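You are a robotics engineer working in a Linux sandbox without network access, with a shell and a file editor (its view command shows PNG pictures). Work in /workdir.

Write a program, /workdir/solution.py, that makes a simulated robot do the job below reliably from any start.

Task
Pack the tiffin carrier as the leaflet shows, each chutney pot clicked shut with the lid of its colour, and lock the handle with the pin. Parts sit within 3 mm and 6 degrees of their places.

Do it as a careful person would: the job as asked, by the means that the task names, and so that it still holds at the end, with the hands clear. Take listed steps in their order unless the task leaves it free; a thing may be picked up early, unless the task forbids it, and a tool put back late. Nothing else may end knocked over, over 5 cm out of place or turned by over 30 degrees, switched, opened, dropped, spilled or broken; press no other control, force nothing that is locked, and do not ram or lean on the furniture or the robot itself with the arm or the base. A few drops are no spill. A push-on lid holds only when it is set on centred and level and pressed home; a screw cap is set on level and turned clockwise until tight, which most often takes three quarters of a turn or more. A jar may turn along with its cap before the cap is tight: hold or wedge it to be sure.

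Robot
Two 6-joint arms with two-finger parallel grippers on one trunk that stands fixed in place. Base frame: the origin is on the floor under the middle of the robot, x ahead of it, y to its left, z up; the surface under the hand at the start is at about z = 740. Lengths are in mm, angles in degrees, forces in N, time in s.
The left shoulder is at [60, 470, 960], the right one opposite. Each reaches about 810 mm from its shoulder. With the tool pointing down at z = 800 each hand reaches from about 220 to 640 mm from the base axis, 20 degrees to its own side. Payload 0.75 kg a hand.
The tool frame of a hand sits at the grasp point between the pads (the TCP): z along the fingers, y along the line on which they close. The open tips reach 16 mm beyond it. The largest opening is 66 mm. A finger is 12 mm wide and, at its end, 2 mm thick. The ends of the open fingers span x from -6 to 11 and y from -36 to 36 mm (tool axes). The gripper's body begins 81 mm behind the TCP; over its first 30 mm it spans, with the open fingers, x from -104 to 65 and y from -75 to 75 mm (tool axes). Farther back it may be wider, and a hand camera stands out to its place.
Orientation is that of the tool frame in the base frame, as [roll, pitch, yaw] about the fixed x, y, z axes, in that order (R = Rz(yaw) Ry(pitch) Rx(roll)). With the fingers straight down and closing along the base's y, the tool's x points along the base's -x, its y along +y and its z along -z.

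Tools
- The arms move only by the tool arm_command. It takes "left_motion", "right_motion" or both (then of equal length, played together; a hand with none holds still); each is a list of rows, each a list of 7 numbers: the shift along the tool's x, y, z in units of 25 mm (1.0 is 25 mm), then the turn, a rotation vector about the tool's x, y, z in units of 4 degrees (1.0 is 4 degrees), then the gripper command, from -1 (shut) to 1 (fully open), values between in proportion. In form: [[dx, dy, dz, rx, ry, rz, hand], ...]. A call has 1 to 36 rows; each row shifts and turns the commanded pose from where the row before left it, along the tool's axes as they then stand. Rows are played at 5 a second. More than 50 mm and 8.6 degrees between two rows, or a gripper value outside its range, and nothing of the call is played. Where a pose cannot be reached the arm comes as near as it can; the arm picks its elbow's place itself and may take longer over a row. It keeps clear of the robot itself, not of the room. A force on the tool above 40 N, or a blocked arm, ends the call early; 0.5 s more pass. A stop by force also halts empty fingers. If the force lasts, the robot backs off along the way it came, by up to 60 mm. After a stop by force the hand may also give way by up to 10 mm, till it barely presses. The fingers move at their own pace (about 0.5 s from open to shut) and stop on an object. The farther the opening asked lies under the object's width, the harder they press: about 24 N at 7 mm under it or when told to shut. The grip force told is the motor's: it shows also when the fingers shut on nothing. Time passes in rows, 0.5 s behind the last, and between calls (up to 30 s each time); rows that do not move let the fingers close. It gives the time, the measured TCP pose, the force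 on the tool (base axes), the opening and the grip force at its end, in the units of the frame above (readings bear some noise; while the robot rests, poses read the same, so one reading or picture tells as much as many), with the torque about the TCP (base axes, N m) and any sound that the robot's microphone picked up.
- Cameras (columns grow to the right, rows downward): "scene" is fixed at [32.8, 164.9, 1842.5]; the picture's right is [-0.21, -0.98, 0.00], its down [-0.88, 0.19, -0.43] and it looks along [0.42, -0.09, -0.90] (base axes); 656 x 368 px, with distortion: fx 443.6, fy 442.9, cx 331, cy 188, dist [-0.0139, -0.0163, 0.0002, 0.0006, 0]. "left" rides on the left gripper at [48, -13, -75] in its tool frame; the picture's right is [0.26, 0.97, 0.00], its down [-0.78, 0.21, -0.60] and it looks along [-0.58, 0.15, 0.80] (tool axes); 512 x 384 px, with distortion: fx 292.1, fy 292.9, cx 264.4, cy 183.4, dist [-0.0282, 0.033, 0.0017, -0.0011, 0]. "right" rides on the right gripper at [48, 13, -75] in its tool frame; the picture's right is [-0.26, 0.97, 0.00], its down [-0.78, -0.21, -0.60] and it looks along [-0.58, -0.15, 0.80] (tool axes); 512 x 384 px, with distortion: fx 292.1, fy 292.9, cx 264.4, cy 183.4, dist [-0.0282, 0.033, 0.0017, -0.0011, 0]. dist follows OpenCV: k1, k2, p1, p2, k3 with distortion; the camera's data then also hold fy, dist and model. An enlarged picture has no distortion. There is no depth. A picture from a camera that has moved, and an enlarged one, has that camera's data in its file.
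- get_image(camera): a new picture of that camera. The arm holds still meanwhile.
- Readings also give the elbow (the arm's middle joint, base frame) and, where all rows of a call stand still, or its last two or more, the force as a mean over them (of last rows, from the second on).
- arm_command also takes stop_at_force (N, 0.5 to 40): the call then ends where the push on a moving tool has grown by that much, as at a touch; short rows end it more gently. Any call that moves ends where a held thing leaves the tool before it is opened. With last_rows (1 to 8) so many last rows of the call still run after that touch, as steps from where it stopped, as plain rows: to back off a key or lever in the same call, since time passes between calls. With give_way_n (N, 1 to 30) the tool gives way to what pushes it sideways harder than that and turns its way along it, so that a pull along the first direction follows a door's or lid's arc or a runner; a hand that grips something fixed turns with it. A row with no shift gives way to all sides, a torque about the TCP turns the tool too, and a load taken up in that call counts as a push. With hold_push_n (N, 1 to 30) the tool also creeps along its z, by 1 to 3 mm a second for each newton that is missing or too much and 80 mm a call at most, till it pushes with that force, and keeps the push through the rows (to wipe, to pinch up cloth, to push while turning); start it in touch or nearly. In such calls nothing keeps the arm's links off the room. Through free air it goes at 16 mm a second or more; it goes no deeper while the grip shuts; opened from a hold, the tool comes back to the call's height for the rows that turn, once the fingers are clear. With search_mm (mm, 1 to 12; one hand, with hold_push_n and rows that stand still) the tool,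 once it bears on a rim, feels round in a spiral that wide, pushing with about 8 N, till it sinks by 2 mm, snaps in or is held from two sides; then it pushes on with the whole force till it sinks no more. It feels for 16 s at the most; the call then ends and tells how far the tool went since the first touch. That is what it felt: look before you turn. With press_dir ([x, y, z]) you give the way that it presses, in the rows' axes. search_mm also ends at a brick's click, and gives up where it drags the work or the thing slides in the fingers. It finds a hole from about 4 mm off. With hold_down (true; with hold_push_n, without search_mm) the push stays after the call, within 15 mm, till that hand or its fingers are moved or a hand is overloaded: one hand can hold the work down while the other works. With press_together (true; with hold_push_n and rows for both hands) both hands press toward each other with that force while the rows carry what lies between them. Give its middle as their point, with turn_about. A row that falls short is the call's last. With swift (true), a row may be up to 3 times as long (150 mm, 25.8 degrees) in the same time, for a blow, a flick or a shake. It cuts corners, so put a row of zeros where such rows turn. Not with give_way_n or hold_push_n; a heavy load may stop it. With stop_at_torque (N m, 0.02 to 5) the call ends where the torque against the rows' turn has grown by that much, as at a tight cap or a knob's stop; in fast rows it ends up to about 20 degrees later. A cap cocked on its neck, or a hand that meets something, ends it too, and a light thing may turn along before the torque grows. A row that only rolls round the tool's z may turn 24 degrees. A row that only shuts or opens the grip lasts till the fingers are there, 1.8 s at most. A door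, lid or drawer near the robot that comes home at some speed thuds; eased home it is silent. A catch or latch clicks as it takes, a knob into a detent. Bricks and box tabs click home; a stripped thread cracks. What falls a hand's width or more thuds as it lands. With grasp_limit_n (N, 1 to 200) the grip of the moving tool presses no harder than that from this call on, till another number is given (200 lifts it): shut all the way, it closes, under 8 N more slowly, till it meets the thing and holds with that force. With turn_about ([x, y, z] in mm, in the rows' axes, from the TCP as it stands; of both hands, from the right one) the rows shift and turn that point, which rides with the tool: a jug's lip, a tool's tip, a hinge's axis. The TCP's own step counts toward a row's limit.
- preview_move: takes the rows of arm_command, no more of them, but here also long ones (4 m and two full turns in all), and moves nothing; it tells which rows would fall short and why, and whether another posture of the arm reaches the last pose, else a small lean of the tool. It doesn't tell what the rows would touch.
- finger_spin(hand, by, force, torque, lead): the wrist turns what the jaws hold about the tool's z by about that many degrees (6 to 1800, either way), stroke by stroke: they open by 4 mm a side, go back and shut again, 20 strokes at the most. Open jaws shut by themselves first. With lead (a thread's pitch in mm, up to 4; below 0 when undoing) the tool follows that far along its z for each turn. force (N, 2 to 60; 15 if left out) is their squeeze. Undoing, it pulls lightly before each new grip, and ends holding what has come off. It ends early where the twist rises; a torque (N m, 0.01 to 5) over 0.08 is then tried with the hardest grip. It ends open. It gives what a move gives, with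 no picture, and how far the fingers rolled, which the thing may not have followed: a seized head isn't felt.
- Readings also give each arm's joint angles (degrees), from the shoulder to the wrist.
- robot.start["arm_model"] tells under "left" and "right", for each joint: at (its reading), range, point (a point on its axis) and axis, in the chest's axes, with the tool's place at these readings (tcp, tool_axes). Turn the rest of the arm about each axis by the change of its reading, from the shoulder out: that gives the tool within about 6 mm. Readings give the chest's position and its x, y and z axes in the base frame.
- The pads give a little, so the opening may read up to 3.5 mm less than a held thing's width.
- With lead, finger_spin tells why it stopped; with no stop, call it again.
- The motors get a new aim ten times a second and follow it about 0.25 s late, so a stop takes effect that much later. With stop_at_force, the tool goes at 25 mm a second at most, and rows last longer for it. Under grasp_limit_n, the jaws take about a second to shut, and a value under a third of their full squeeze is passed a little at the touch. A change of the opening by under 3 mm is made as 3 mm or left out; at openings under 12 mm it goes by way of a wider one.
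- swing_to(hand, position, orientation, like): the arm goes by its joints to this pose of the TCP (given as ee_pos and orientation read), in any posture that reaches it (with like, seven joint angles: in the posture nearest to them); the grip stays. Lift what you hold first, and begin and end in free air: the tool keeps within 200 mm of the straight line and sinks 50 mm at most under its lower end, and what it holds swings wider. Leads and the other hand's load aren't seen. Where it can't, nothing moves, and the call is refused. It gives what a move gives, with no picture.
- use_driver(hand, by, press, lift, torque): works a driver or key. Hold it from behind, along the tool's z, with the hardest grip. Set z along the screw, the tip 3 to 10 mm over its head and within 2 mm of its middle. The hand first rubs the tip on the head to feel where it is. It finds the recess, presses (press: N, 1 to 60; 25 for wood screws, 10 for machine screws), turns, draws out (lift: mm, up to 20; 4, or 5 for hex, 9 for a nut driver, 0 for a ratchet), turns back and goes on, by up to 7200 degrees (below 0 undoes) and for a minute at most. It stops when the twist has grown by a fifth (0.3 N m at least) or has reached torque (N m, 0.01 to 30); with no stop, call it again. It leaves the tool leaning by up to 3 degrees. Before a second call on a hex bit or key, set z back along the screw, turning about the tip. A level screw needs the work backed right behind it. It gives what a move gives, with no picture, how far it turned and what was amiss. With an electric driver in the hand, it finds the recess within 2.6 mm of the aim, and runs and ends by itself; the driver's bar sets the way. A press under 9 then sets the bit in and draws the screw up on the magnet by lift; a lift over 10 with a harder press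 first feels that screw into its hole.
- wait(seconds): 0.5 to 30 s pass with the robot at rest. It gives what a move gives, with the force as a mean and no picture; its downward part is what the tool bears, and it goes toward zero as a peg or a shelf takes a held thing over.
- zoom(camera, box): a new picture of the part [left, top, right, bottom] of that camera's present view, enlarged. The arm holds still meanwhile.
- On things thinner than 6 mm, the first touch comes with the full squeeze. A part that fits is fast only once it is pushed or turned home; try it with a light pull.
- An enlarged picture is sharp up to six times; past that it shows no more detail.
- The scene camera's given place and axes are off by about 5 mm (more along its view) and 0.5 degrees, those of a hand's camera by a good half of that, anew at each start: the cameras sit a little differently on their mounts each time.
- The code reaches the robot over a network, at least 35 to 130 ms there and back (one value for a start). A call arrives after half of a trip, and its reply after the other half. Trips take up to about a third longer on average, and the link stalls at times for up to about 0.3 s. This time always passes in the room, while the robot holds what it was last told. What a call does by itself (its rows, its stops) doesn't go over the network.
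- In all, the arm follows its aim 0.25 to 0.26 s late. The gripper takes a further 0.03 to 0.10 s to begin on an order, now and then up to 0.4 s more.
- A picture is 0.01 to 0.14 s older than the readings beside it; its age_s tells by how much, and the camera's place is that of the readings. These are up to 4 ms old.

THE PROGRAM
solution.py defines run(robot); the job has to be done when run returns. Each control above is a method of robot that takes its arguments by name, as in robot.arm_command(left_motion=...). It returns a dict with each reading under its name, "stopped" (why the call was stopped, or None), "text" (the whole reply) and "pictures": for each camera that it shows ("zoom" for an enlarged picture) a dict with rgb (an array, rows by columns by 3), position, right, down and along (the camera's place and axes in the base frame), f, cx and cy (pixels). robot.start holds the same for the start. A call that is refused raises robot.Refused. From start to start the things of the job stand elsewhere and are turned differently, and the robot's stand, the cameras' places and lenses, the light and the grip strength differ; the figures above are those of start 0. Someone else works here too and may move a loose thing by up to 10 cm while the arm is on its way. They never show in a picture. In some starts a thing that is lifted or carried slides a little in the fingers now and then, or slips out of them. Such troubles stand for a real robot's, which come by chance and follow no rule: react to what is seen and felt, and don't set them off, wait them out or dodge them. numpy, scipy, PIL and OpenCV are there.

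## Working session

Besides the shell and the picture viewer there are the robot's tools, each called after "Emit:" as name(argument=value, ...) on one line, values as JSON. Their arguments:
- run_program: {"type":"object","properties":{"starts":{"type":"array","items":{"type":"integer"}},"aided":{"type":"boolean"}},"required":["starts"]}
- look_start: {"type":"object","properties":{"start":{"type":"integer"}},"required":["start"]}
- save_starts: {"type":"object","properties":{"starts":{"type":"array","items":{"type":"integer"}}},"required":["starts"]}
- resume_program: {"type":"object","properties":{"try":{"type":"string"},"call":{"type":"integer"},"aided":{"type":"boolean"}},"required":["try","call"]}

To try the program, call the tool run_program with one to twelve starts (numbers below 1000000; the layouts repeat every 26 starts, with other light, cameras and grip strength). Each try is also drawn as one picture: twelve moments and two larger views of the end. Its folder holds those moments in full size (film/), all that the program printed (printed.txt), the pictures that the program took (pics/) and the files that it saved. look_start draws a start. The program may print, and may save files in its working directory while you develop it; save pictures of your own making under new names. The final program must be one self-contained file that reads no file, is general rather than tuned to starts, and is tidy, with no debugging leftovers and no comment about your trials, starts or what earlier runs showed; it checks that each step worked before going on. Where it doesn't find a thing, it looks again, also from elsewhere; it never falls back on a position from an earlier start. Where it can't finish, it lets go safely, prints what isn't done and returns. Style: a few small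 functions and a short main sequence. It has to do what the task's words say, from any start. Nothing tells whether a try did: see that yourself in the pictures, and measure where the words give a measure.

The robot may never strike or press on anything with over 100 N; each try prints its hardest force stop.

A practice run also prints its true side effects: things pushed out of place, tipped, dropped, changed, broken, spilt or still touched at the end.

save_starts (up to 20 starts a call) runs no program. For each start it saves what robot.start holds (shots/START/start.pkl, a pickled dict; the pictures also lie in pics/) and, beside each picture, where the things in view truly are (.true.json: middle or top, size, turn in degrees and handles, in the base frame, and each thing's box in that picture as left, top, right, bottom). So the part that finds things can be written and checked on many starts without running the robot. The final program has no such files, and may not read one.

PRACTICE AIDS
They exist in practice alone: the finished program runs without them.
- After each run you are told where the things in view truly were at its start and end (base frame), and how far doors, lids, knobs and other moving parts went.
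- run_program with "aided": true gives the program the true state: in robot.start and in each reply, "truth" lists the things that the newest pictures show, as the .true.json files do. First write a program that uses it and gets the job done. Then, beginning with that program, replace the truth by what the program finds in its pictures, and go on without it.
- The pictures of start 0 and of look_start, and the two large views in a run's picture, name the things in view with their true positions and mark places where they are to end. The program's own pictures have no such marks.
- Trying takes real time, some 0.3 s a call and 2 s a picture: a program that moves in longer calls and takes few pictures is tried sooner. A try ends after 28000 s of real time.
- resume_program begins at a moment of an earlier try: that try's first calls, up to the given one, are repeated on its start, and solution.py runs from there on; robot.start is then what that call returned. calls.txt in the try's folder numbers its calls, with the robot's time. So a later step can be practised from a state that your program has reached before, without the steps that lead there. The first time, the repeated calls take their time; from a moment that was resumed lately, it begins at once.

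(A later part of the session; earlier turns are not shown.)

Emit:
run_program(starts=[2,5,1,0], aided=true)

```text
start 2: the program ran to its end; ended at 1128 s after 426 calls; force stops 0; side effects: none; picture: runs/019_start2/film.png
truly, at the start (base frame, mm): tiffin carrier middle [487.0, 76.0, 827.0], turned -93.0 degrees; ribbed tin middle [360.0, 260.0, 764.0], turned -90.0 degrees; three well tin middle [376.0, 463.0, 764.0], turned -88.0 degrees; quartered tin middle [555.0, 456.0, 764.0], turned -172.0 degrees; cheela roll middle [274.0, -194.0, 753.0], turned -97.0 degrees; cheela roll middle [400.0, -271.0, 761.0], turned -94.0 degrees; cheela roll middle [426.0, -362.0, 758.0], turned -52.0 degrees; laddoo middle [335.0, -310.0, 764.0], turned -90.0 degrees; laddoo middle [684.0, -335.0, 756.0], turned -80.0 degrees; laddoo middle [505.0, -310.0, 764.0], turned -90.0 degrees; laddoo middle [547.0, -123.0, 756.0], turned -140.0 degrees; green chutney pot middle [373.0, -76.0, 753.0], turned 161.0 degrees; red chutney pot middle [550.0, -39.0, 753.0], turned -104.0 degrees; green chutney pot middle [305.0, -64.0, 753.0], turned -65.0 degrees; tiffin lid middle [516.0, 273.0, 749.0], turned -94.0 degrees; carrying handle middle [350.0, 63.0, 786.0], turned -97.0 degrees
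truly, at the end (base frame, mm): tiffin carrier middle [493.0, 75.0, 827.0], turned -93.0 degrees; ribbed tin middle [493.0, 77.0, 770.0], turned -93.0 degrees; three well tin middle [492.0, 78.0, 812.0], turned -93.0 degrees; quartered tin middle [555.0, 456.0, 764.0], turned -172.0 degrees; laddoo middle [335.0, -310.0, 764.0], turned -90.0 degrees; laddoo middle [684.0, -335.0, 756.0], turned -80.0 degrees; laddoo middle [505.0, -310.0, 764.0], turned -90.0 degrees; laddoo middle [547.0, -123.0, 756.0], turned -140.0 degrees; green chutney pot middle [373.0, -76.0, 753.0], turned 161.0 degrees; red chutney pot middle [550.0, -39.0, 753.0], turned -104.0 degrees; green chutney pot middle [490.0, 40.0, 805.0], turned -65.0 degrees; tiffin lid middle [516.0, 273.0, 749.0], turned -94.0 degrees; carrying handle middle [350.0, 63.0, 786.0], turned -97.0 degrees; tiffin pin middle [301.0, 68.0, 763.0], turned -7.0 degrees; green pot lid middle [635.0, -217.0, 745.0], turned 177.0 degrees; red pot lid middle [451.0, -134.0, 745.0], turned -86.0 degrees
EXC Traceback (most recent call last):
  File "solution.py", line 1552, in run
    try: experiment(w,resumed(w))
         ~~~~~~~~~~^^^^^^^^^^^^^^
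  File "solution.py", line 1593, in experiment
    else: pack(w,shape,tg)
          ~~~~^^^^^^^^^^^^
  File "solution.py", line 1487, in pack
    raise Trouble(f"the {shape.name} is not packed")
<run_path>.Trouble: the green pot is not packed

calls 426 real 932 cpu 70

start 5: the program ran to its end; ended at 3819 s after 1273 calls; force stops 0; side effects: tf pin on the floor; picture: runs/019_start5/film.png
truly, at the start (base frame, mm): tiffin carrier middle [507.0, 126.0, 827.0], turned -95.0 degrees; ribbed tin middle [362.0, 327.0, 764.0], turned 0.0 degrees; three well tin middle [361.0, 506.0, 764.0], turned 115.0 degrees; quartered tin middle [617.0, 501.0, 764.0], turned -151.0 degrees; cheela roll middle [508.0, -5.0, 753.0], turned 136.0 degrees; cheela roll middle [394.0, -155.0, 761.0], turned -145.0 degrees; cheela roll middle [492.0, -100.0, 757.0], turned 139.0 degrees; laddoo middle [688.0, -167.0, 756.0], turned -34.0 degrees; laddoo middle [556.0, -345.0, 756.0], turned 48.0 degrees; laddoo middle [577.0, -258.0, 756.0], turned 180.0 degrees; laddoo middle [512.0, -176.0, 764.0], turned -90.0 degrees; green chutney pot middle [411.0, -23.0, 753.0], turned 80.0 degrees; red chutney pot middle [597.0, -170.0, 753.0], turned 149.0 degrees; green chutney pot middle [340.0, -83.0, 753.0], turned -98.0 degrees; tiffin lid middle [518.0, 302.0, 749.0], turned -90.0 degrees; carrying handle middle [361.0, 105.0, 786.0], turned -104.0 degrees
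truly, at the end (base frame, mm): tiffin carrier middle [517.0, 163.0, 827.0], turned -90.0 degrees; ribbed tin middle [517.0, 162.0, 770.0], turned -90.0 degrees; three well tin middle [517.0, 161.0, 812.0], turned 91.0 degrees; quartered tin middle [517.0, 160.0, 854.0], turned -90.0 degrees; cheela roll middle [486.0, 164.0, 763.0], turned 91.0 degrees; cheela roll middle [547.0, 165.0, 763.0], turned -89.0 degrees; green chutney pot middle [516.0, 199.0, 805.0], turned 57.0 degrees; tiffin lid middle [516.0, 159.0, 881.0], turned -101.0 degrees; carrying handle middle [510.0, 166.0, 921.0], turned -90.0 degrees; tiffin pin middle [19.0, -482.0, 6.0], turned 72.0 degrees; red pot lid middle [517.0, 160.0, 817.0], turned -91.0 degrees; green pot lid middle [518.0, 122.0, 818.0], turned -78.0 degrees; bow handle middle [368.0, -665.0, 804.0], turned -90.0 degrees; tiffin leaflet middle [699.0, 130.0, 873.0], turned -90.0 degrees; purple kulfi mould middle [370.0, -465.0, 782.0], turned -90.0 degrees; holed deck middle [320.0, -665.0, 762.0], turned -92.0 degrees
EXC ry: experiment(w,resumed(w))
         ~~~~~~~~~~^^^^^^^^^^^^^^
  File "solution.py", line 1593, in experiment
    else: pack(w,shape,tg)
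          ~~~~^^^^^^^^^^^^
  File "solution.py", line 1484, in pack
    find_carrier(world)
    ~~~~~~~~~~~~^^^^^^^
  File "solution.py", line 1195, in find_carrier
    return sight_stack(world, views[1], 2.0)
  File "solution.py", line 1147, in sight_stack
    raise Trouble("the carrier is not where it was")
<run_path>.Trouble: the carrier is not where it was

calls 1273 real 3136 cpu 173

start 1: the program ran to its end; ended at 3417 s after 1173 calls; force stops 0; side effects: none; picture: runs/019_start1/film.png
truly, at the start (base frame, mm): tiffin carrier middle [511.0, 193.0, 827.0], turned -91.0 degrees; ribbed tin middle [360.0, 360.0, 764.0], turned -90.0 degrees; three well tin middle [321.0, 533.0, 764.0], turned -87.0 degrees; quartered tin middle [502.0, 552.0, 764.0], turned 45.0 degrees; cheela roll middle [468.0, -18.0, 753.0], turned 96.0 degrees; cheela roll middle [478.0, -97.0, 761.0], turned 22.0 degrees; cheela roll middle [316.0, -201.0, 761.0], turned -162.0 degrees; laddoo middle [393.0, -281.0, 756.0], turned 45.0 degrees; laddoo middle [410.0, -210.0, 764.0], turned -90.0 degrees; laddoo middle [505.0, -210.0, 764.0], turned -90.0 degrees; laddoo middle [406.0, 20.0, 756.0], turned -180.0 degrees; green chutney pot middle [305.0, 29.0, 753.0], turned 36.0 degrees; red chutney pot middle [579.0, -97.0, 753.0], turned 2.0 degrees; green chutney pot middle [388.0, -33.0, 753.0], turned -89.0 degrees; tiffin lid middle [511.0, 349.0, 749.0], turned -87.0 degrees; carrying handle middle [371.0, 154.0, 786.0], turned -101.0 degrees
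truly, at the end (base frame, mm): tiffin carrier middle [512.0, 192.0, 827.0], turned -90.0 degrees; ribbed tin middle [512.0, 191.0, 770.0], turned -90.0 degrees; three well tin middle [513.0, 192.0, 812.0], turned 90.0 degrees; quartered tin middle [513.0, 191.0, 854.0], turned -90.0 degrees; cheela roll middle [480.0, 191.0, 763.0], turned -90.0 degrees; cheela roll middle [544.0, 193.0, 763.0], turned 90.0 degrees; laddoo middle [539.0, 166.0, 850.0], turned 120.0 degrees; green chutney pot middle [512.0, 231.0, 805.0], turned 60.0 degrees; tiffin lid middle [514.0, 191.0, 881.0], turned -66.0 degrees; carrying handle middle [512.0, 193.0, 917.0], turned -90.0 degrees; tiffin pin middle [480.0, 173.0, 884.0], turned 13.0 degrees; red pot lid middle [513.0, 191.0, 817.0], turned 144.0 degrees; green pot lid middle [512.0, 231.0, 817.0], turned 87.0 degrees; green potato dumpling middle [534.0, 803.0, 763.0], turned -53.0 degrees; green potato dumpling middle [534.0, 859.0, 763.0], turned -90.0 degrees; green dumpling board middle [534.0, 775.0, 744.0], turned -90.0 degrees
EXC Traceback (most recent call last):
  File "solution.py", line 1552, in run
    try: experiment(w,resumed(w))
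         ~~~~~~~~~~^^^^^^^^^^^^^^
  File "solution.py", line 1593, in experiment
    else: pack(w,shape,tg)
          ~~~~^^^^^^^^^^^^
  File "solution.py", line 1487, in pack
    raise Trouble(f"the {shape.name} is not packed")
<run_path>.Trouble: the pin is not packed

calls 1173 real 2854 cpu 168

start 0: the program ran to its end; ended at 582 s after 259 calls; force stops 0; side effects: none; picture: runs/019_start0/film.png
truly, at the start (base frame, mm): tiffin carrier middle [545.0, 80.0, 827.0], turned -90.0 degrees; ribbed tin middle [397.0, 255.0, 764.0], turned 171.0 degrees; three well tin middle [407.0, 454.0, 764.0], turned -120.0 degrees; quartered tin middle [625.0, 411.0, 764.0], turned -175.0 degrees; cheela roll middle [712.0, -301.0, 753.0], turned -41.0 degrees; cheela roll middle [521.0, -383.0, 753.0], turned 14.0 degrees; cheela roll middle [503.0, -182.0, 761.0], turned -91.0 degrees; laddoo middle [385.0, -310.0, 764.0], turned -90.0 degrees; laddoo middle [330.0, -128.0, 756.0], turned -4.0 degrees; laddoo middle [555.0, -310.0, 764.0], turned -90.0 degrees; laddoo middle [562.0, -226.0, 764.0], turned -90.0 degrees; green chutney pot middle [493.0, -45.0, 753.0], turned 96.0 degrees; red chutney pot middle [408.0, -68.0, 753.0], turned 149.0 degrees; green chutney pot middle [317.0, -278.0, 753.0], turned 2.0 degrees; tiffin lid middle [562.0, 246.0, 749.0], turned -87.0 degrees; carrying handle middle [410.0, 59.0, 786.0], turned -90.0 degrees
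truly, at the end (base frame, mm): tiffin carrier middle [545.0, 80.0, 827.0], turned -90.0 degrees; ribbed tin middle [390.0, 254.0, 764.0], turned 176.0 degrees; three well tin middle [407.0, 454.0, 764.0], turned -120.0 degrees; quartered tin middle [625.0, 411.0, 764.0], turned -175.0 degrees; cheela roll middle [712.0, -301.0, 753.0], turned -41.0 degrees; cheela roll middle [521.0, -383.0, 753.0], turned 14.0 degrees; cheela roll middle [503.0, -182.0, 761.0], turned -91.0 degrees; laddoo middle [385.0, -310.0, 764.0], turned -90.0 degrees; laddoo middle [330.0, -128.0, 756.0], turned -4.0 degrees; laddoo middle [555.0, -310.0, 764.0], turned -90.0 degrees; laddoo middle [562.0, -226.0, 764.0], turned -90.0 degrees; green chutney pot middle [493.0, -45.0, 753.0], turned 96.0 degrees; red chutney pot middle [408.0, -68.0, 753.0], turned 149.0 degrees; green chutney pot middle [317.0, -278.0, 753.0], turned 2.0 degrees; tiffin lid middle [562.0, 246.0, 749.0], turned -87.0 degrees; carrying handle middle [410.0, 59.0, 786.0], turned -90.0 degrees
EXC Traceback (most recent call last):
  File "solution.py", line 1552, in run
    try: experiment(w,resumed(w))
         ~~~~~~~~~~^^^^^^^^^^^^^^
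  File "solution.py", line 1593, in experiment
    else: pack(w,shape,tg)
          ~~~~^^^^^^^^^^^^
  File "solution.py", line 1487, in pack
    raise Trouble(f"the {shape.name} is not packed")
<run_path>.Trouble: the ribbed tin is not packed

calls 259 real 466 cpu 45
```

```bash
cd /workdir; grep -v "fit#\|jaws" runs/019_start1/notes.txt | cut -c1-210
```

```text
[69] checkpoint survey t 130.90
[69] PLAN ribbed tin left 0.05 l0 t0 d0 [364.3 355.6 739.9] -> [513.2 187.5 746.1]
[82] checkpoint holding ribbed tin t 193.70
[94]   lower calls 6 [ 0.6 -2.3 -1. ]
[94]   nearer [-2.8 -2.8  0. ]
[100] SEEN ribbed tin [-0.2 -1.2  0.4] [ 1.2 -0.5  1.3] 0.98 [([0.0, -1.0, 30.0], 0.0, 0)]
[101] checkpoint ribbed tin t 254.40
[101] PLAN cheela roll left 0.15 l-20 t-8 d1 [468.3 -21.6 753.5] -> [326.  400.  752.6]
[116] checkpoint holding cheela roll t 307.40
[125] PLAN cheela roll left 0.78 l-8 t0 d14 [326.2 399.6 753.1] -> [482.6 187.4 762.7]
[139] checkpoint holding cheela roll t 374.60
[155] SEEN cheela roll [ 0.3 -0.1 -1.1] [-0.1  0.2  1.3] 1.00 [([0.0, 31.0, 23.0], 0.0, 0)]
[156] checkpoint cheela roll t 423.90
[156] PLAN cheela roll right 0.11 l0 t-8 d1 [ 477.7 -101.3  762.4] -> [362.   16.  752.6]
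[171] checkpoint holding cheela roll t 475.10
[180] PLAN cheela roll left 0.80 l0 t0 d14 [361.2  15.4 752.5] -> [545.9 186.5 763.3]
[194] checkpoint holding cheela roll t 545.10
[209] SEEN cheela roll [ 2.2  0.1 -1. ] [ 0.  -0.2  0.5] 1.00 [([0.0, 31.0, 23.0], 0.0, 0), ([2.0, -33.0, 23.0], 180.0, 0)]
[210] checkpoint cheela roll t 588.60
[210] PLAN cheela roll right 0.07 l-10 t0 d1 [ 314.9 -203.6  762.4] -> [308.  -44.  752.6]
[224] checkpoint holding cheela roll t 633.50
[233] PLAN cheela roll left 0.61 l0 t18 d12 [308.7 -42.9 753.2] -> [515.  187.  762.9]
[247] checkpoint holding cheela roll t 700.50
[263] SEEN cheela roll [ 1.5  0.3 -0.7] [ 0.   0.1 -0.9] 0.98 [([0.0, 31.0, 23.0], 0.0, 0), ([2.0, -33.0, 23.0], 180.0, 0), ([2.0, 0.0, 23.0], 0.0, 0)]
[264] checkpoint cheela roll t 748.40
[264] PLAN three-well tin left 0.05 l0 t0 d0 [327.2 529.  740.1] -> [514.4 186.9 788.4]
[278] checkpoint holding three-well tin t 785.50
[290]   lower calls 5 [-0.8 -2.1 -1.5]
[296] SEEN three-well tin [-1.5 -0.5  0.5] [ 0.4 -0.4 -0. ] 0.97 [([-1.0, -1.0, 72.0], 180.0, 0)]
[297] checkpoint three-well tin t 848.80
[297] PLAN green pot left 0.18 l20 t0 d0 [306.7  26.3 739.6] -> [514.6 147.9 792.3]
[310] checkpoint holding green pot t 883.20
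[320]   lower calls 4 [-0.1 -1.1 -0.9]
[326] SEEN green pot [ 0.2 -0.5 -0.6] [ 0.  0. -0.] 0.97 [([-39.0, -1.0, 65.0], 125.0, 0)]
[327] checkpoint green pot t 937.00
[327] PLAN green pot left 0.20 l20 t0 d0 [389.1 -36.6 738.9] -> [515.9 224.1 792.4]
[340] checkpoint holding green pot t 971.60
[363]   lower calls 17 [-0.1  2.2 -0.4]
[369] SEEN green pot [0.4 0.3 1.3] [-0.2  0.1 -0. ] 0.91 [([-38.0, -1.0, 65.0], 125.0, 0), ([38.0, -3.0, 65.0], 149.0, 0)]
[370] checkpoint green pot t 1096.30
[370] PLAN red pot right 0.13 l-20 t0 d0 [ 578.1 -102.3  739.9] -> [302.  28. 740.]
[384] checkpoint holding red pot t 1136.40
[393] PLAN red pot left 0.05 l-5 t0 d0 [302.3  29.2 742.5] -> [515.4 186.4 792.2]
[408] checkpoint holding red pot t 1205.90
[429]   lower calls 15 [ 0.8 -1.9  4.1]
[435] SEEN red pot [ 0.1  0.1 -0.1] [ 0.1  0.6 -0. ] 0.84 []
[436] checkpoint red pot t 1315.40
[436] PLAN green lid left 0.91 l45 t0 d0 [545.5  63.9 740.1] -> [308. 322. 740.]
[450] checkpoint holding green lid t 1361.30
[460] PLAN green lid left 0.19 l10 t0 d0 [310.1 321.3 742. ] -> [515.7 225.  812.5]
[475] checkpoint holding green lid t 1439.10
[484]   lower calls 3 [ 1.8 -1.3  1.7]
[495]   press 12 False [-0.3 -0.9 -0.2]
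[496]   press 22 False [-0.4  0.4 -1.2]
[497]   press 32 False [-0.3  0.8  0.6]
[502] SEEN green lid [-0.4  0.5  1.2] [ 0.5 -0.2  0. ] 0.92 [([-38.0, -1.0, 65.0], 125.0, 0), ([38.0, -1.0, 65.0], 149.0, 0)]
[503] checkpoint green lid t 1536.30
[503] PLAN green lid left 0.54 l35 t0 d0 [546.5 -13.8 740. ] -> [515.7 149.1 812.6]
[518] checkpoint holding green lid t 1583.70
[526]   lower calls 2 [0.7 0.2 0.9]
[537]   press 12 False [ 0.1  0.1 -0.2]
[538]   press 22 False [-0.1  0.4 -1.1]
[539]   press 32 False [-0.3  0.2 -0.1]
[544] SEEN green lid [-0.   0.3  2.3] [ 0.1 -0.2 -0. ] 1.00 [([-38.0, -1.0, 65.0], 126.0, 0), ([38.0, -1.0, 65.0], 149.0, 0)]
[545] checkpoint green lid t 1673.50
[545] PLAN red lid left 0.17 l5 t0 d0 [474.   56.6 740.5] -> [515.3 186.3 812.3]
[560] checkpoint holding red lid t 1717.00
[570]   lower calls 4 [ 1.5 -1.1  2.1]
[584]   press 12 False [ 0.2  0.1 -0.3]
[585]   press 22 False [-0.4  0.2 -0.8]
[586]   press 32 False [-0.1  0.1 -0.3]
[591] SEEN red lid [-1.1  0.1  3. ] [ 0.3 -0.2 -0. ] 1.00 []
[592] checkpoint red lid t 1828.20
[592] PLAN quartered tin left 0.05 l0 t0 d0 [508.3 546.2 739.9] -> [515.6 186.1 830.2]
[605] checkpoint holding quartered tin t 1860.30
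[617]   lower calls 6 [-0.7 -1.9 -1.3]
[623] SEEN quartered tin [-2.3  0.5  0.5] [1.5 1.3 0.3] 0.96 [([-1.0, -2.0, 114.0], 0.0, 0)]
[624] checkpoint quartered tin t 1924.90
[624] PLAN laddoo left 0.40 l-10 t0 d4 [407.1  16.8 757.5] -> [539.1 159.5 850.4]
[639] checkpoint holding laddoo t 1971.00
[655] SEEN laddoo [ 0.9  0.3 -0.4] [ 0.  0. -0.] 0.66 [([-26.0, -28.0, 110.0], 210.0, 0)]
[656] checkpoint laddoo t 2023.60
[656] PLAN laddoo right 0.08 l-5 t0 d1 [ 408.5 -213.2  765.2] -> [302.   28.  756.3]
[670] checkpoint holding laddoo t 2067.00
[679] PLAN laddoo left 0.36 l-10 t0 d4 [302.4  28.8 757.7] -> [490.2 160.2 850.7]
[693] checkpoint holding laddoo t 2134.20
[708] SEEN laddoo [ 0.3 -1.4 -0.7] [ 0. -0.  0.] 0.69 [([-26.0, 22.0, 110.0], 79.0, 0), ([-26.0, -28.0, 110.0], 210.0, 0)]
[709] checkpoint laddoo t 2178.60
[709] PLAN laddoo right 0.08 l0 t0 d1 [ 503.4 -214.4  765.2] -> [302.   28.  756.3]
[724] checkpoint holding laddoo t 2227.40
[733] PLAN laddoo left 0.36 l-10 t0 d4 [301.9  28.2 758.8] -> [540.5 209.2 850.4]
[749] checkpoint holding laddoo t 2305.20
[763] SEEN laddoo [ 1.  -0.8 -0.2] [-0.  -0.1  0. ] 0.61 [([-26.0, 22.0, 110.0], 79.0, 0), ([25.0, -29.0, 110.0], -31.0, 0), ([-26.0, -28.0, 110.0], 210.0, 0)]
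[764] checkpoint laddoo t 2344.90
[764] PLAN laddoo right 0.10 l0 t0 d1 [ 391.  -284.   757.8] -> [302.   28.  756.3]
[778] checkpoint holding laddoo t 2391.30
[787] PLAN laddoo left 0.35 l-10 t0 d4 [301.3  29.1 759.6] -> [491.  210.8 850.8]
[801] checkpoint holding laddoo t 2462.20
[815] SEEN laddoo [ 0.1 -0.6 -0.5] [-0.1  0.  -0. ] 0.58 [([25.0, 23.0, 110.0], -45.0, 0), ([-26.0, 22.0, 110.0], 79.0, 0), ([25.0, -29.0, 110.0], -31.0, 0), ([-26.0, -28.0, 110.0], 210.0, 0)]
[816] checkpoint laddoo t 2502.60
[816] PLAN tiffin lid left 0.05 l0 t0 d0 [515.  343.2 740. ] -> [515.1 185.7 872.6]
[831] checkpoint holding tiffin lid t 2546.60
[839]   lower calls 2 [ 0.7 -0.1 -1. ]
[845] SEEN tiffin lid [ 0.2 -1.3 -0.8] [ 0.7 -0.4 -0. ] 0.89 [([0.0, 0.0, 87.0], 0.0, 0), ([-1.0, -3.0, 141.0], 24.0, 0)]
[846] checkpoint tiffin lid t 2585.30
[846] PLAN handle left 0.06 l-5 t10 d0 [374.  150.  760.2] -> [515.1 185.7 891.6]
[860] checkpoint holding handle t 2625.80
[871]   lower calls 5 [-0.1  0.4 -2.7]
[877] SEEN handle [ 0.2 -0.1  0.1] [-0.2 -1.2 -0.1] 0.57 [([0.0, -1.0, 177.0], 0.0, 0)]
[878] checkpoint handle t 2677.30
[878] PLAN pin right 0.46 l40 t0 d0 [327.4 170.9 763.8] -> [514.9 186.6 900.2]
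[892] checkpoint holding pin t 2719.30
[896] PRINT the pin sits badly in the hand
[922] PLAN pin right 0.46 l40 t0 d0 [326.1 170.8 763.5] -> [514.9 187.  900.2]
[937] checkpoint holding pin t 2833.90
[962] SEEN pin [ 0.9 -0.1 -0.5] [ 0.   0.4 -1.1] 0.04 [([0.0, 0.0, 87.0], 0.0, 0), ([-1.0, -2.0, 141.0], 24.0, 0)]
[962] PRINT the pin does not sit in its place
[982] PLAN pin right 0.46 l40 t0 d0 [475.8 173.9 883.2] -> [514.8 186.7 899.7]
[998] checkpoint holding pin t 2994.00
[1008] PRINT the pin sits badly in the hand
[1036] PLAN pin right 0.46 l40 t0 d0 [475.9 174.3 883.9] -> [514.5 186.6 899.7]
[1052] checkpoint holding pin t 3138.80
[1080] SEEN pin [-0.   0.1 -0.2] [ 0.  -1.1 -3.5] 0.08 [([0.0, 0.0, 87.0], 0.0, 0), ([-1.0, -2.0, 141.0], 24.0, 0)]
[1080] PRINT the pin does not sit in its place
[1169] PLAN pin left 1.67 l-15 t0 d0 [563.  736.8 761.3] -> [513.7 187.2 899.7]
[1173] PRINT the pin is not where it was
[1173] PRINT EXC Traceback (most recent call last):
  File "solution.py", line 1552, in run
    try: experiment(w,resumed(w))
         ~~~~~~~~~~^^^^^^^^^^^^^^
  File "solution.py", line 1593, in experiment
    else: pack(w,shape,tg)
          ~~~~^^^^^^^^^^^^
  File "solution.py", line 1487, in pack
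    raise Trouble(f"the {shape.name} is not packed")
<run_path>.Trouble: the pin is not packed
```

View /workdir/runs/019_start1/film.png

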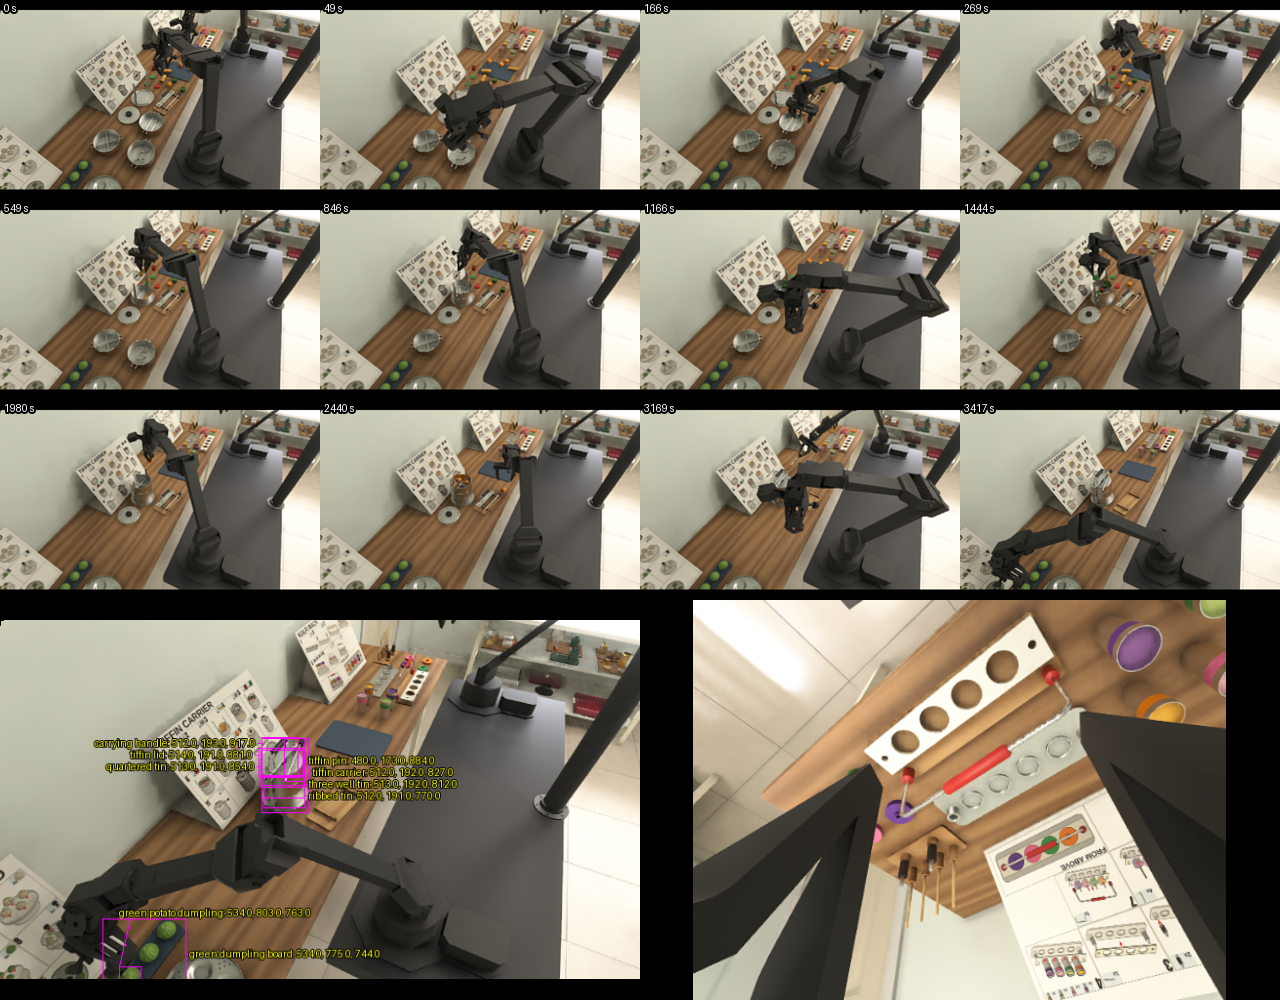

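```bash
cd /workdir && grep -v "fit#\|jaws\|checkpoint hold" runs/019_start5/notes.txt | cut -c1-170 | head -120
```

```text
[69] checkpoint survey t 130.90
[69] PLAN ribbed tin left 0.05 l0 t0 d0 [357.1 325.6 739.8] -> [502.2 126.6 746. ]
[97]   lower calls 8 [ 1.  -0.9 -1.7]
[97]   nearer [-2.8 -2.8  0. ]
[103] SEEN ribbed tin [-0.5 -1.4  0.6] [ 1.1 -0.3  0.5] 0.95 [([-1.0, -1.0, 30.0], 1.0, 0)]
[104] checkpoint ribbed tin t 270.70
[104] PLAN cheela roll right 0.23 l0 t-24 d1 [504.4  -4.8 753.9] -> [416.   40.  752.6]
[130] PLAN cheela roll left 0.80 l0 t0 d14 [417.4  40.9 754.3] -> [471.7 128.1 762.7]
[163] SEEN cheela roll [-0.1 -0.8 -0.1] [-0.2  0.   1.1] 1.00 [([-1.0, 31.0, 23.0], 181.0, 0)]
[164] checkpoint cheela roll t 470.80
[164] PLAN cheela roll left 1.16 l0 t42 d16 [ 390.3 -154.8  762.7] -> [534.3 123.2 762.9]
[199] SEEN cheela roll [ 1.   1.1 -1.1] [0.1 0.1 0.1] 1.00 [([-1.0, 31.0, 23.0], 181.0, 0), ([1.0, -31.0, 23.0], 1.0, 0)]
[200] checkpoint cheela roll t 587.40
[200] PLAN cheela roll right 0.17 l-10 t8 d1 [488.2 -99.6 758.6] -> [416.   40.  752.6]
[224] PLAN cheela roll left 0.63 l0 t18 d16 [416.6  42.2 755.7] -> [503.5 125.2 762.8]
[257] SEEN cheela roll [ 2.5 -0.4  0.2] [-0.2  0.7  0.4] 1.00 [([-1.0, 31.0, 23.0], 181.0, 0), ([1.0, -31.0, 23.0], 1.0, 0), ([2.0, 0.0, 23.0], 181.0, 0)]
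[258] checkpoint cheela roll t 771.60
[258] PLAN three-well tin left 0.05 l0 t0 d0 [356.  505.1 740.1] -> [502.7 125.7 788.4]
[283]   lower calls 6 [0.  0.2 0.4]
[289] SEEN three-well tin [ 0.3 -0.3  0.3] [ 0.7 -0.4 -0.2] 0.93 [([0.0, 0.0, 72.0], 180.0, 0)]
[290] checkpoint three-well tin t 868.80
[290] PLAN green pot left 0.18 l20 t0 d0 [407.4 -22.7 740. ] -> [499.8  88.4 792.4]
[313]   lower calls 4 [-0.4 -0.1 -0.4]
[319] SEEN green pot [ 0.2  0.1 -1.1] [-1.7  0.9 -0. ] 1.00 [([-38.0, -0.0, 65.0], 142.0, 0)]
[320] checkpoint green pot t 957.10
[320] PLAN green pot left 0.23 l20 t0 d0 [336.3 -82.2 739.2] -> [506.8 164.2 792.4]
[346]   lower calls 5 [ 0.5 -0.8 -0.1]
[352] SEEN green pot [-1.8 -0.5  1.2] [-0.5  0.3  0. ] 0.85 [([-39.0, -1.0, 65.0], 142.0, 0), ([37.0, -2.0, 65.0], 143.0, 0)]
[353] checkpoint green pot t 1057.40
[353] PLAN red pot right 0.10 l-15 t0 d0 [ 592.5 -168.3  740.5] -> [284.  -8. 740.]
[377] PLAN red pot left 0.06 l0 t0 d0 [286.4  -8.1 743.9] -> [504.  125.2 792.6]
[407]   lower calls 4 [ 0.7 -0.9  1.5]
[413] SEEN red pot [-0.2  0.  -0.2] [0.2 0.1 0. ] 0.91 []
[414] checkpoint red pot t 1253.10
[414] PLAN green lid right 0.41 l-30 t0 d0 [550.7  -2.9 740.3] -> [410.  -2. 740.]
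[431] PRINT the right arm stopped: stopped in row 6 (right hand): the held thing left the tool; the commanded pose is now the measured one
[450] PLAN green lid right 0.52 l35 t0 d0 [553.    0.5 740.7] -> [410.  -2. 740.]
[463] PRINT the green lid is not in the hand
[482] PLAN green lid right 0.59 l40 t0 d0 [564.6  10.  741.2] -> [410.  -2. 740.]
[507] PLAN green lid left 0.17 l10 t0 d0 [411.1  -1.3 742.6] -> [500.5  86.9 812.5]
[537]   lower calls 5 [ 1.  -1.   2.7]
[552]   press 12 False [-0.4 -0.2 -1.5]
[553]   press 22 False [ 0.5  0.6 -2.7]
[554]   press 32 False [-0.1  0.3 -0.1]
[559] SEEN green lid [-0.5  0.3  1.4] [ 0.6 -0.  -0. ] 0.89 [([-40.0, -0.0, 65.0], 144.0, 0), ([38.0, -1.0, 65.0], 143.0, 0)]
[560] checkpoint green lid t 1700.20
[560] PLAN green lid right 0.21 l15 t0 d0 [535.1 -75.  740.7] -> [410.  -2. 740.]
[578] PRINT the green lid is not in the hand
[597] PLAN green lid right 0.20 l15 t0 d0 [534.7 -72.9 741.1] -> [410.  -2. 740.]
[620] PLAN green lid left 0.19 l10 t0 d0 [410.1  -0.7 743.2] -> [506.6 161.1 812.1]
[644] PRINT the green lid sits badly in the hand
[674] PLAN green lid left 0.20 l10 t0 d0 [411.5  -2.4 741.3] -> [506.8 161.1 812.3]
[697]   lower calls 3 [ 1.2 -1.3  3.6]
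[708]   press 12 False [-2.   1.1 -4.7]
[709]   press 22 False [-0.7  0.9 -1.3]
[710]   press 32 False [-0.9 -0.5  2. ]
[715] SEEN green lid [1.7 0.9 1.5] [-0.2  0.1 -0. ] 0.86 [([-39.0, 1.0, 65.0], 145.0, 0), ([39.0, 1.0, 65.0], 146.0, 0)]
[716] checkpoint green lid t 2156.50
[716] PLAN red lid left 0.14 l0 t0 d0 [333.6 -24.2 740.6] -> [502.4 126.  812.2]
[740]   lower calls 3 [ 1.8 -1.6  2.5]
[754]   press 12 False [-2.   1.1 -2.7]
[755]   press 22 False [-1.5  0.6 -1.6]
[756]   press 32 False [ 0.5 -0.3  5.4]
[761] SEEN red lid [-0.   0.9  2.3] [ 0.1  0.1 -0. ] 1.00 []
[762] checkpoint red lid t 2307.00
[762] PLAN quartered tin left 0.07 l0 t0 d0 [611.1 500.6 740.2] -> [502.9 126.1 830.6]
[789]   lower calls 6 [-0.3 -0.5 -0.7]
[795] SEEN quartered tin [-0.8 -0.1 -0.4] [ 0.4  2.2 -0.1] 0.81 [([1.0, 0.0, 114.0], 0.0, 0)]
[796] checkpoint quartered tin t 2415.30
[796] PLAN laddoo right 0.08 l-5 t0 d1 [ 507.9 -175.2  765.3] -> [332.  -38.  756.3]
[822] PLAN laddoo left 0.43 l15 t0 d7 [333.7 -37.2 761.2] -> [525.7  98.3 850.9]
[857] SEEN laddoo [-1.  -0.6 -0.3] [ 0.  -0.1 -0. ] 0.61 [([-26.0, -29.0, 110.0], 10.0, 0)]
[858] checkpoint laddoo t 2618.50
[858] PLAN laddoo right 0.08 l0 t0 d1 [ 572.8 -257.3  758. ] -> [284.   -8.  756.3]
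[882] PLAN laddoo left 0.38 l-10 t0 d4 [285.8  -6.1 760.9] -> [476.2 103.5 850.5]
[915] SEEN laddoo [ 0.9 -1.6 -0.9] [ 0.  0. -0.] 0.81 [([-23.0, 24.0, 110.0], 22.0, 0), ([-26.0, -29.0, 110.0], 10.0, 0)]
[916] checkpoint laddoo t 2800.40
[916] PLAN laddoo right 0.26 l-28 t20 d1 [ 683.1 -166.1  758.1] -> [284.   -8.  756.3]
[945] PLAN laddoo left 0.38 l-10 t0 d4 [284.3  -7.6 760.2] -> [530.2 148.5 849.9]
[975] SEEN laddoo [ 0.1 -0.3  0.1] [-0.  0.  0.] 0.59 [([26.0, -26.0, 110.0], 56.0, 0), ([-23.0, 24.0, 110.0], 22.0, 0), ([-26.0, -29.0, 110.0], 10.0, 0)]
[976] checkpoint laddoo t 2996.60
[976] PLAN laddoo right 0.07 l-5 t0 d1 [ 552.3 -343.6  757.8] -> [284.   -8.  756.3]
[999] PLAN laddoo left 0.37 l-10 t0 d4 [284.5  -4.9 759.4] -> [480.1 153.5 850.7]
[1019] PRINT the left arm cannot reach
[1019] PRINT the left arm cannot reach
[1046] PLAN laddoo left 0.37 l-10 t0 d4 [280.7  -6.2 758.5] -> [479.6 153.5 850.5]
[1075] SEEN laddoo [-0.6 -0.7 -0.4] [-0.  0.  0.] 0.67 [([26.0, -26.0, 110.0], 56.0, 0), ([26.0, 24.0, 110.0], 221.0, 0), ([-23.0, 24.0, 110.0], 22.0, 0), ([-26.0, -29.0,
[1076] checkpoint laddoo t 3283.00
[1076] PLAN tiffin lid left 0.06 l5 t0 d0 [513.1 301.9 739.9] -> [502.7 126.9 872.4]
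[1101]   lower calls 5 [ 0.9 -0.9 -1.1]
[1107] SEEN tiffin lid [-0.1 -1.2 -0.5] [ 0.6  0.1 -0. ] 0.90 [([0.0, 0.0, 87.0], 0.0, 0), ([1.0, -1.0, 141.0], -9.0, 0)]
[1108] checkpoint tiffin lid t 3378.30
[1108] PLAN handle left 0.07 l0 t10 d0 [356.7 104.5 760.6] -> [502.7 126.9 891.4]
[1140]   lower calls 12 [-0.8 -1.3 -1.5]
[1146] SEEN handle [0.4 0.5 0. ] [-0.1 -1.1  0. ] 0.53 [([1.0, 1.0, 177.0], 0.0, 0)]
[1147] checkpoint handle t 3505.30
[1147] PLAN pin right 0.45 l40 t0 d0 [311.  127.3 764.1] -> [502.4 126.2 900. ]
[1183] PRINT something is in the right hand's way
[1185] PRINT the pin cannot be set down as it is held
[1185] PRINT the pin cannot be set down as it is held
[1185] PRINT the pin cannot be set down as it is held
[1231]   SOUND heard: thud, thud, thud, thud []
[1273] PRINT EXC ry: experiment(w,resumed(w))
         ~~~~~~~~~~^^^^^^^^^^^^^^
  File "solution.py", line 1593, in experiment
    else: pack(w,shape,tg)
          ~~~~^^^^^^^^^^^^
  File "solution.py", line 1484, in pack
    find_carrier(world)
    ~~~~~~~~~~~~^^^^^^^
  File "solution.py", line 1195, in find_carrier
    return sight_stack(world, views[1], 2.0)
  File "solution.py", line 1147, in sight_stack
    raise Trouble("the carrier is not where it was")
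<run_path>.Trouble: the carrier is not where it was
```

```bash
cd /workdir && cat runs/019_start0/notes.txt | cut -c1-170 | head -60; echo; sed -n '/PLAN green pot/,$p' runs/019_start2/notes.txt | cut -c1-170 | head -70
```

```text
[69] checkpoint survey t 125.50
[69] PLAN ribbed tin left 0.11 l0 t0 d0 [390.  256.2 740. ] -> [538.3  82.7 746.1]
[73]   fit#0 ribbed tin  0.91 [-0.1  0.2  0.8] [0.  0.  0.2]
[76]   fit#1 ribbed tin  0.82 [-0.  -0.1 -0.1] [ 0.  0. -0.]
[78]   jaws 0.00 -> 2.70 F 24.00 miss [-0.9  0.4 -1. ] [-1.1  0.3 -1. ]
[81]   fit#2 ribbed tin hand 0.84 [-0.4 -0.5  0.5] [ 0.6 -0.2 -2.1]
[82] checkpoint holding ribbed tin t 187.20
[86]   fit#3 ribbed tin hand 0.57 [-0.3 -0.2  0.6] [-1.3 -2.4  1.2]
[86]   fit#4 carrier  1.00 [ 0.6 -0.9  0.1] [0. 0. 0.]
[86] PRINT the left arm cannot reach
[91]   jaws 12.00 -> 12.60 F 0.00 miss [-1.   1.2 -1.3] [-0.2  0.6 -1.5]
[95]   jaws 66.00 -> 65.60 F 0.00 miss [ 0.7  0.9 -2.4] [ 0.7  0.9 -2.3]
[98]   jaws 66.00 -> 65.60 F 0.00 miss [-0.6  0.  -0.8] [-0.5 -0.1 -0.8]
[101]   jaws 66.00 -> 65.60 F 0.00 miss [ 0.9 -0.8 -0.2] [ 0.8 -0.7 -0.3]
[104]   jaws 66.00 -> 65.60 F 0.10 miss [-0.1  0.3  1.3] [-0.1  0.1  1.3]
[107]   jaws 66.00 -> 65.60 F 0.00 miss [ 0.8 -0.2  1.6] [ 0.7 -0.2  1.5]
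[110]   jaws 66.00 -> 65.60 F 0.10 miss [0.8 0.7 0.1] [0.7 0.7 0. ]
[111]   fit#5 carrier  0.95 [-0.6  1.  -0.2] [0. 0. 0.]
[111] PLAN ribbed tin left 0.11 l0 t0 d0 [388.3 256.3 740.2] -> [538.2  82.8 745.9]
[115]   fit#6 ribbed tin  0.96 [-0.1  0.1  0.7] [ 0.  0. -0.]
[119]   fit#7 ribbed tin  0.81 [ 0.2 -0.1 -0.1] [0.  0.  0.2]
[121]   jaws 0.00 -> 2.40 F 24.00 miss [0.5 0.1 0.5] [0.4 0.  0.5]
[124]   fit#8 ribbed tin hand 0.87 [-0.1 -0.8  0.7] [ 0.6 -0.2 -2.1]
[125] checkpoint holding ribbed tin t 284.20
[130]   fit#9 ribbed tin hand 0.62 [-0.4 -0.4  0.8] [-1.5 -2.1  1.3]
[130]   fit#10 carrier  1.00 [ 0.8 -1.3  0.1] [ 0.  0. -0.]
[130] PRINT the left arm cannot reach
[135]   jaws 12.00 -> 12.60 F 0.30 miss [-0.4  0.6 -2. ] [-0.4  0.6 -2.1]
[139]   jaws 66.00 -> 65.60 F 0.00 miss [-0.1 -1.3 -2.7] [-0.4 -0.4 -2.7]
[142]   jaws 66.00 -> 65.60 F 0.10 miss [ 0.6 -0.8 -1.3] [ 0.5 -0.8 -1.4]
[145]   jaws 66.00 -> 65.60 F 0.10 miss [ 0.5 -1.6  0.1] [ 0.5 -1.5  0.1]
[148]   jaws 66.00 -> 65.60 F 0.00 miss [-0.5  0.6 -2.5] [-0.5  0.5 -2.5]
[151]   jaws 66.00 -> 65.60 F 0.00 miss [ 0.1 -2.7 -2.3] [ 0.  -2.6 -2.4]
[154]   jaws 66.00 -> 65.60 F 0.10 miss [ 0.7 -0.6 -0.7] [ 0.6 -0.6 -0.8]
[155]   fit#11 carrier  0.95 [-0.7  1.3  0.3] [ 0.   0.  -0.1]
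[155] PLAN ribbed tin left 0.11 l0 t0 d0 [387.2 256.4 740.2] -> [538.2  82.7 746.3]
[159]   fit#12 ribbed tin  0.97 [-0.2 -0.2  0.5] [ 0.  0. -0.]
[162]   fit#13 ribbed tin  0.82 [-0.2 -0.1  0.2] [0.  0.  0.2]
[164]   jaws 0.00 -> 2.40 F 24.40 miss [ 0.1 -0.3 -1. ] [-0.5 -1.  -1.3]
[167]   fit#14 ribbed tin hand 0.88 [-0.4 -0.3  0.4] [-1.  -3.2 -0.2]
[168] checkpoint holding ribbed tin t 378.50
[168] PRINT the ribbed tin cannot be set down as it is held
[173]   jaws 12.00 -> 12.60 F 0.00 miss [-1.5  1.1 -1.9] [-1.5  1.1 -2. ]
[177]   jaws 66.00 -> 66.00 F 0.00 miss [-1.4 -0.4 -3.3] [-1.4 -0.4 -3.3]
[180]   jaws 66.00 -> 66.00 F 0.10 miss [-1.  -0.2 -1. ] [-1.  -0.2 -1. ]
[183]   jaws 66.00 -> 66.00 F 0.00 miss [ 0.1 -0.3 -0.7] [-0.  -0.4 -0.8]
[186]   jaws 66.00 -> 66.00 F 0.10 miss [-0.9 -1.1 -5.3] [-0.9 -1.1 -5.3]
[189]   jaws 66.00 -> 66.00 F 0.10 miss [-1.4  0.2 -2.6] [-1.4  0.2 -2.7]
[192]   jaws 66.00 -> 66.00 F 0.20 miss [-0.6 -0.3 -2. ] [-0.6 -0.3 -2.1]
[193]   fit#15 carrier  0.95 [ 0.  -0.1 -0.2] [0.  0.  0.1]
[193] PLAN ribbed tin left 0.11 l0 t0 d0 [386.7 256.8 740.3] -> [538.3  82.6 746.1]
[197]   fit#16 ribbed tin  0.96 [-0.3 -0.   0.4] [0. 0. 0.]
[201]   fit#17 ribbed tin  0.79 [ 0.2 -0.2 -0.2] [ 0.  0. -0.]
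[203]   jaws 0.00 -> 2.40 F 23.60 miss [ 0.1  0.3 -1. ] [ 0.1  0.2 -1.2]
[206]   fit#18 ribbed tin hand 0.85 [ 0.1 -0.8  0.5] [ 0.5 -0.1 -1.8]
[207] checkpoint holding ribbed tin t 459.00
[212]   fit#19 ribbed tin hand 0.69 [-0.6 -0.5  1.2] [-1.8 -2.   1.1]
[212]   fit#20 carrier  1.00 [ 0.7 -0.8  0.1] [ 0.  0. -0.]
[212] PRINT the left arm cannot reach
[212] PRINT the left arm cannot reach

[306] PLAN green pot left 0.19 l20 t0 d0 [304.6 -62.3 739.4] -> [490.1  39.9 792.2]
[310]   fit#55 green pot  0.93 [ 0.1 -1.5 -1. ] [0. 0. 0.]
[313]   fit#56 green pot  0.89 [-0.3 -0.1  0.2] [0. 0. 0.]
[316]   jaws 0.00 -> 31.20 F 9.50 miss [ 0.7 -1.1  0.9] [-0.2 -1.7  0.7]
[319]   fit#57 green pot hand 0.93 [ 1.   0.3 -1.1] [ 0.4  1.5 -0. ]
[320] checkpoint holding green pot t 909.70
[324]   fit#58 green pot hand 1.00 [-0.  0. -0.] [0.3 0.7 0. ]
[324]   fit#59 three-well tin  0.78 [ 0.5 -0.4  0.2] [ 0.   0.  -0.1]
[326]   fit#60 green pot hand 0.60 [0.2 0.  0.3] [ 0.8 -2.5 -0.1]
[326]   fit#61 green pot hand 0.57 [4.9 0.1 0.2] [-0.8 12.5 -0.1]
[326]   fit#62 green pot hand 0.62 [4.7 0.1 0.5] [ 0.   6.4 -0.1]
[326]   fit#63 green pot hand 0.64 [4.4 0.2 0.9] [ 0.3 -0.2 -0.2]
[326]   fit#64 green pot hand 0.50 [ 2.6 -0.3  0.3] [0.1 1.2 0.1]
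[326]   fit#65 green pot hand 0.42 [ 1.  -0.1  0.8] [ 0.3 -2.5 -0.1]
[326]   fit#66 green pot hand 0.26 [1.3 0.3 0.7] [-0.5  4.  -0.1]
[326]   fit#67 green pot hand 0.45 [ 1.9  0.3 -2.2] [-1.6  7.8  0.2]
[326]   fit#68 green pot hand 0.45 [ 1.4  0.5 -1.3] [-1.2  2.  -0.1]
[326]   fit#69 green pot hand 0.48 [ 0.9  0.8 -0.8] [-0.8 -3.1 -0.3]
[326]   fit#70 green pot hand 0.41 [ 0.1  0.2 -1.6] [-0.5 -4.4  0. ]
[326]   fit#71 green pot hand 0.63 [ 1.7 -0.3 -0.2] [-0.9  7.6 -0. ]
[326]   fit#72 green pot hand 0.60 [ 0.8 -0.1  0.2] [ 0.2  3.3 -0. ]
[326]   fit#73 green pot hand 0.60 [0.2 0.  0.3] [ 0.8 -2.5 -0.1]
[326]   fit#74 green pot hand 0.64 [-0.4 -0.2 -0.4] [ 0.3 -6.2 -0.1]
[326]   fit#75 green pot hand 0.53 [-0.9 -0.1 -1.1] [ 0.6 -9.6 -0.2]
[326]   fit#76 green pot hand 0.62 [ 0.1 -0.2 -3.9] [-1.3  9.1  0.1]
[326]   fit#77 green pot hand 0.66 [-0.4 -0.  -3.7] [-1.   3.9  0.1]
[326]   fit#78 green pot hand 0.62 [-0.1  0.1 -3.9] [-0.1 -2.7 -0.1]
[326]   fit#79 green pot hand 0.65 [-0.5  0.2 -3.4] [ 0.3 -8.2 -0.2]
[326]   fit#80 green pot hand 0.29 [-1.8 -0.  -0.6] [ 0.7 -4.8 -0.3]
[326]   fit#81 green pot hand 0.61 [-1.9 -0.6 -1.1] [-1.4  3.7 -0.2]
[326]   fit#82 green pot hand 0.62 [-3.2 -0.3 -0.7] [-0.4 -0.6  0. ]
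[326]   fit#83 green pot hand 0.61 [-3.8 -0.2 -0.9] [ 0.5 -5.4 -0.1]
[326]   fit#84 green pot hand 0.14 [ 0.4 -0.1  0.1] [ 0.   0.2 -0. ]
[326]   fit#85 green pot hand 0.14 [ 0.1 -0.1  0.1] [-0.2  0.2  0.1]
[326]   fit#86 green pot hand 0.29 [-1.5 -0.  -0.4] [-1.1 -1.7  0. ]
[326]   fit#87 green pot hand 0.22 [-1.1 -0.4  0.1] [ 0.  -1.6 -0.1]
[326]   fit#88 green pot hand 0.23 [-0.2 -0.5  0.3] [ 1.  -0.1 -0.3]
[326]   fit#89 green pot hand 0.34 [ 2.6 -1.   1.7] [ 1.1  0.6 -0.2]
[326]   fit#90 green pot hand 0.29 [ 1.3 -1.1  1.3] [ 1.4 -1.7 -0.4]
[326]   fit#91 three-well tin  0.69 [-0.1  1.6 -0.4] [ 0.  0. -0.]
[335]   lower calls 9 [-0.9 -1.5  1.2]
[336]   jaws 36.00 -> 36.30 F 0.00 miss [ 0.9  1.5 -5.2] [ 0.1  1.4 -6.2]
[337] PRINT the left arm cannot reach
[339]   jaws 66.00 -> 65.90 F 0.00 miss [ 0.4 -0.4 -2.9] [ 0.9 -1.  -2.4]
[342]   jaws 66.00 -> 65.90 F 0.10 miss [ 0.5  0.6 -2. ] [ 0.5  0.5 -2.1]
[345]   jaws 66.00 -> 65.90 F 0.00 miss [-1.4  0.5 -0.5] [-1.4  0.7  0.4]
[346]   fit#92 green pot  0.70 [-0.1 -0.2  0.5] [-0.4 -0.4  0.2]
[348]   jaws 66.00 -> 65.90 F 0.10 miss [ 1. -0.  0.] [ 1.  -0.  -0.1]
[351]   jaws 66.00 -> 65.90 F 0.10 miss [ 0.2  0.7 -1.5] [ 0.1  0.8 -1.5]
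[354]   jaws 66.00 -> 65.90 F 0.00 miss [-0.6 -0.2  0.9] [-0.5 -0.2  0.8]
[355]   fit#93 three-well tin  0.68 [-1.3  0.4  0.3] [ 0.   0.  -0.7]
[355] PLAN green pot left 0.27 l20 t0 d0 [488.5  41.1 793.5] -> [488.7  41.4 792.2]
[359]   fit#94 green pot  0.00 [1.2 0.3 0. ] [0. 0. 0.]
[359] PRINT the green pot is not where it was
[361]   jaws 66.00 -> 65.90 F 0.10 miss [0.8 1.8 0.9] [0.8 1.9 0.7]
[364]   jaws 66.00 -> 65.90 F 0.10 miss [ 0.5  2.  -1.3] [ 0.5  2.1 -1.1]
[367]   jaws 66.00 -> 65.90 F 0.00 miss [ 0.6  0.9 -0.6] [ 1.   0.6 -0.6]
[368]   fit#95 green pot  0.79 [0.5 0.8 0.2] [ 3.4 -0.9 -0.2]
[370]   jaws 66.00 -> 65.90 F 0.00 miss [ 1.2  0.9 -1.1] [ 1.5  0.4 -0.9]
[373]   jaws 66.00 -> 65.90 F 0.10 miss [ 1.1  0.9 -1.4] [ 1.1  1.  -1.6]
[376]   jaws 66.00 -> 65.90 F 0.00 miss [-0.6  1.4 -0.3] [-0.7  1.4 -0.6]
[377]   fit#96 three-well tin  0.69 [ 0.2  0.  -0.1] [0. 0. 0.]
[377] PLAN green pot left 0.31 l20 t0 d0 [489.   41.9 793.2] -> [488.9  41.4 792.2]
[382]   fit#97 green pot  0.44 [1.1 0.7 0.1] [0. 0. 0.]
[382] PRINT the green pot is not where it was
[384]   jaws 66.00 -> 65.90 F 0.00 miss [ 1.3  1.5 -1.5] [ 1.3  1.4 -1.5]
[387]   jaws 66.00 -> 65.90 F 0.00 miss [ 0.7  2.  -1.9] [ 0.7  2.1 -1.9]
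[390]   jaws 66.00 -> 65.90 F 0.20 miss [-0.5  1.  -2.5] [-0.5  1.  -2.7]
[391]   fit#98 green pot  0.79 [ 1.   0.1 -0.5] [ 1.9 -0.5 -0.5]
[393]   jaws 66.00 -> 65.90 F 0.10 miss [-0.6  1.3 -3.3] [-0.6  0.4 -3.1]
```

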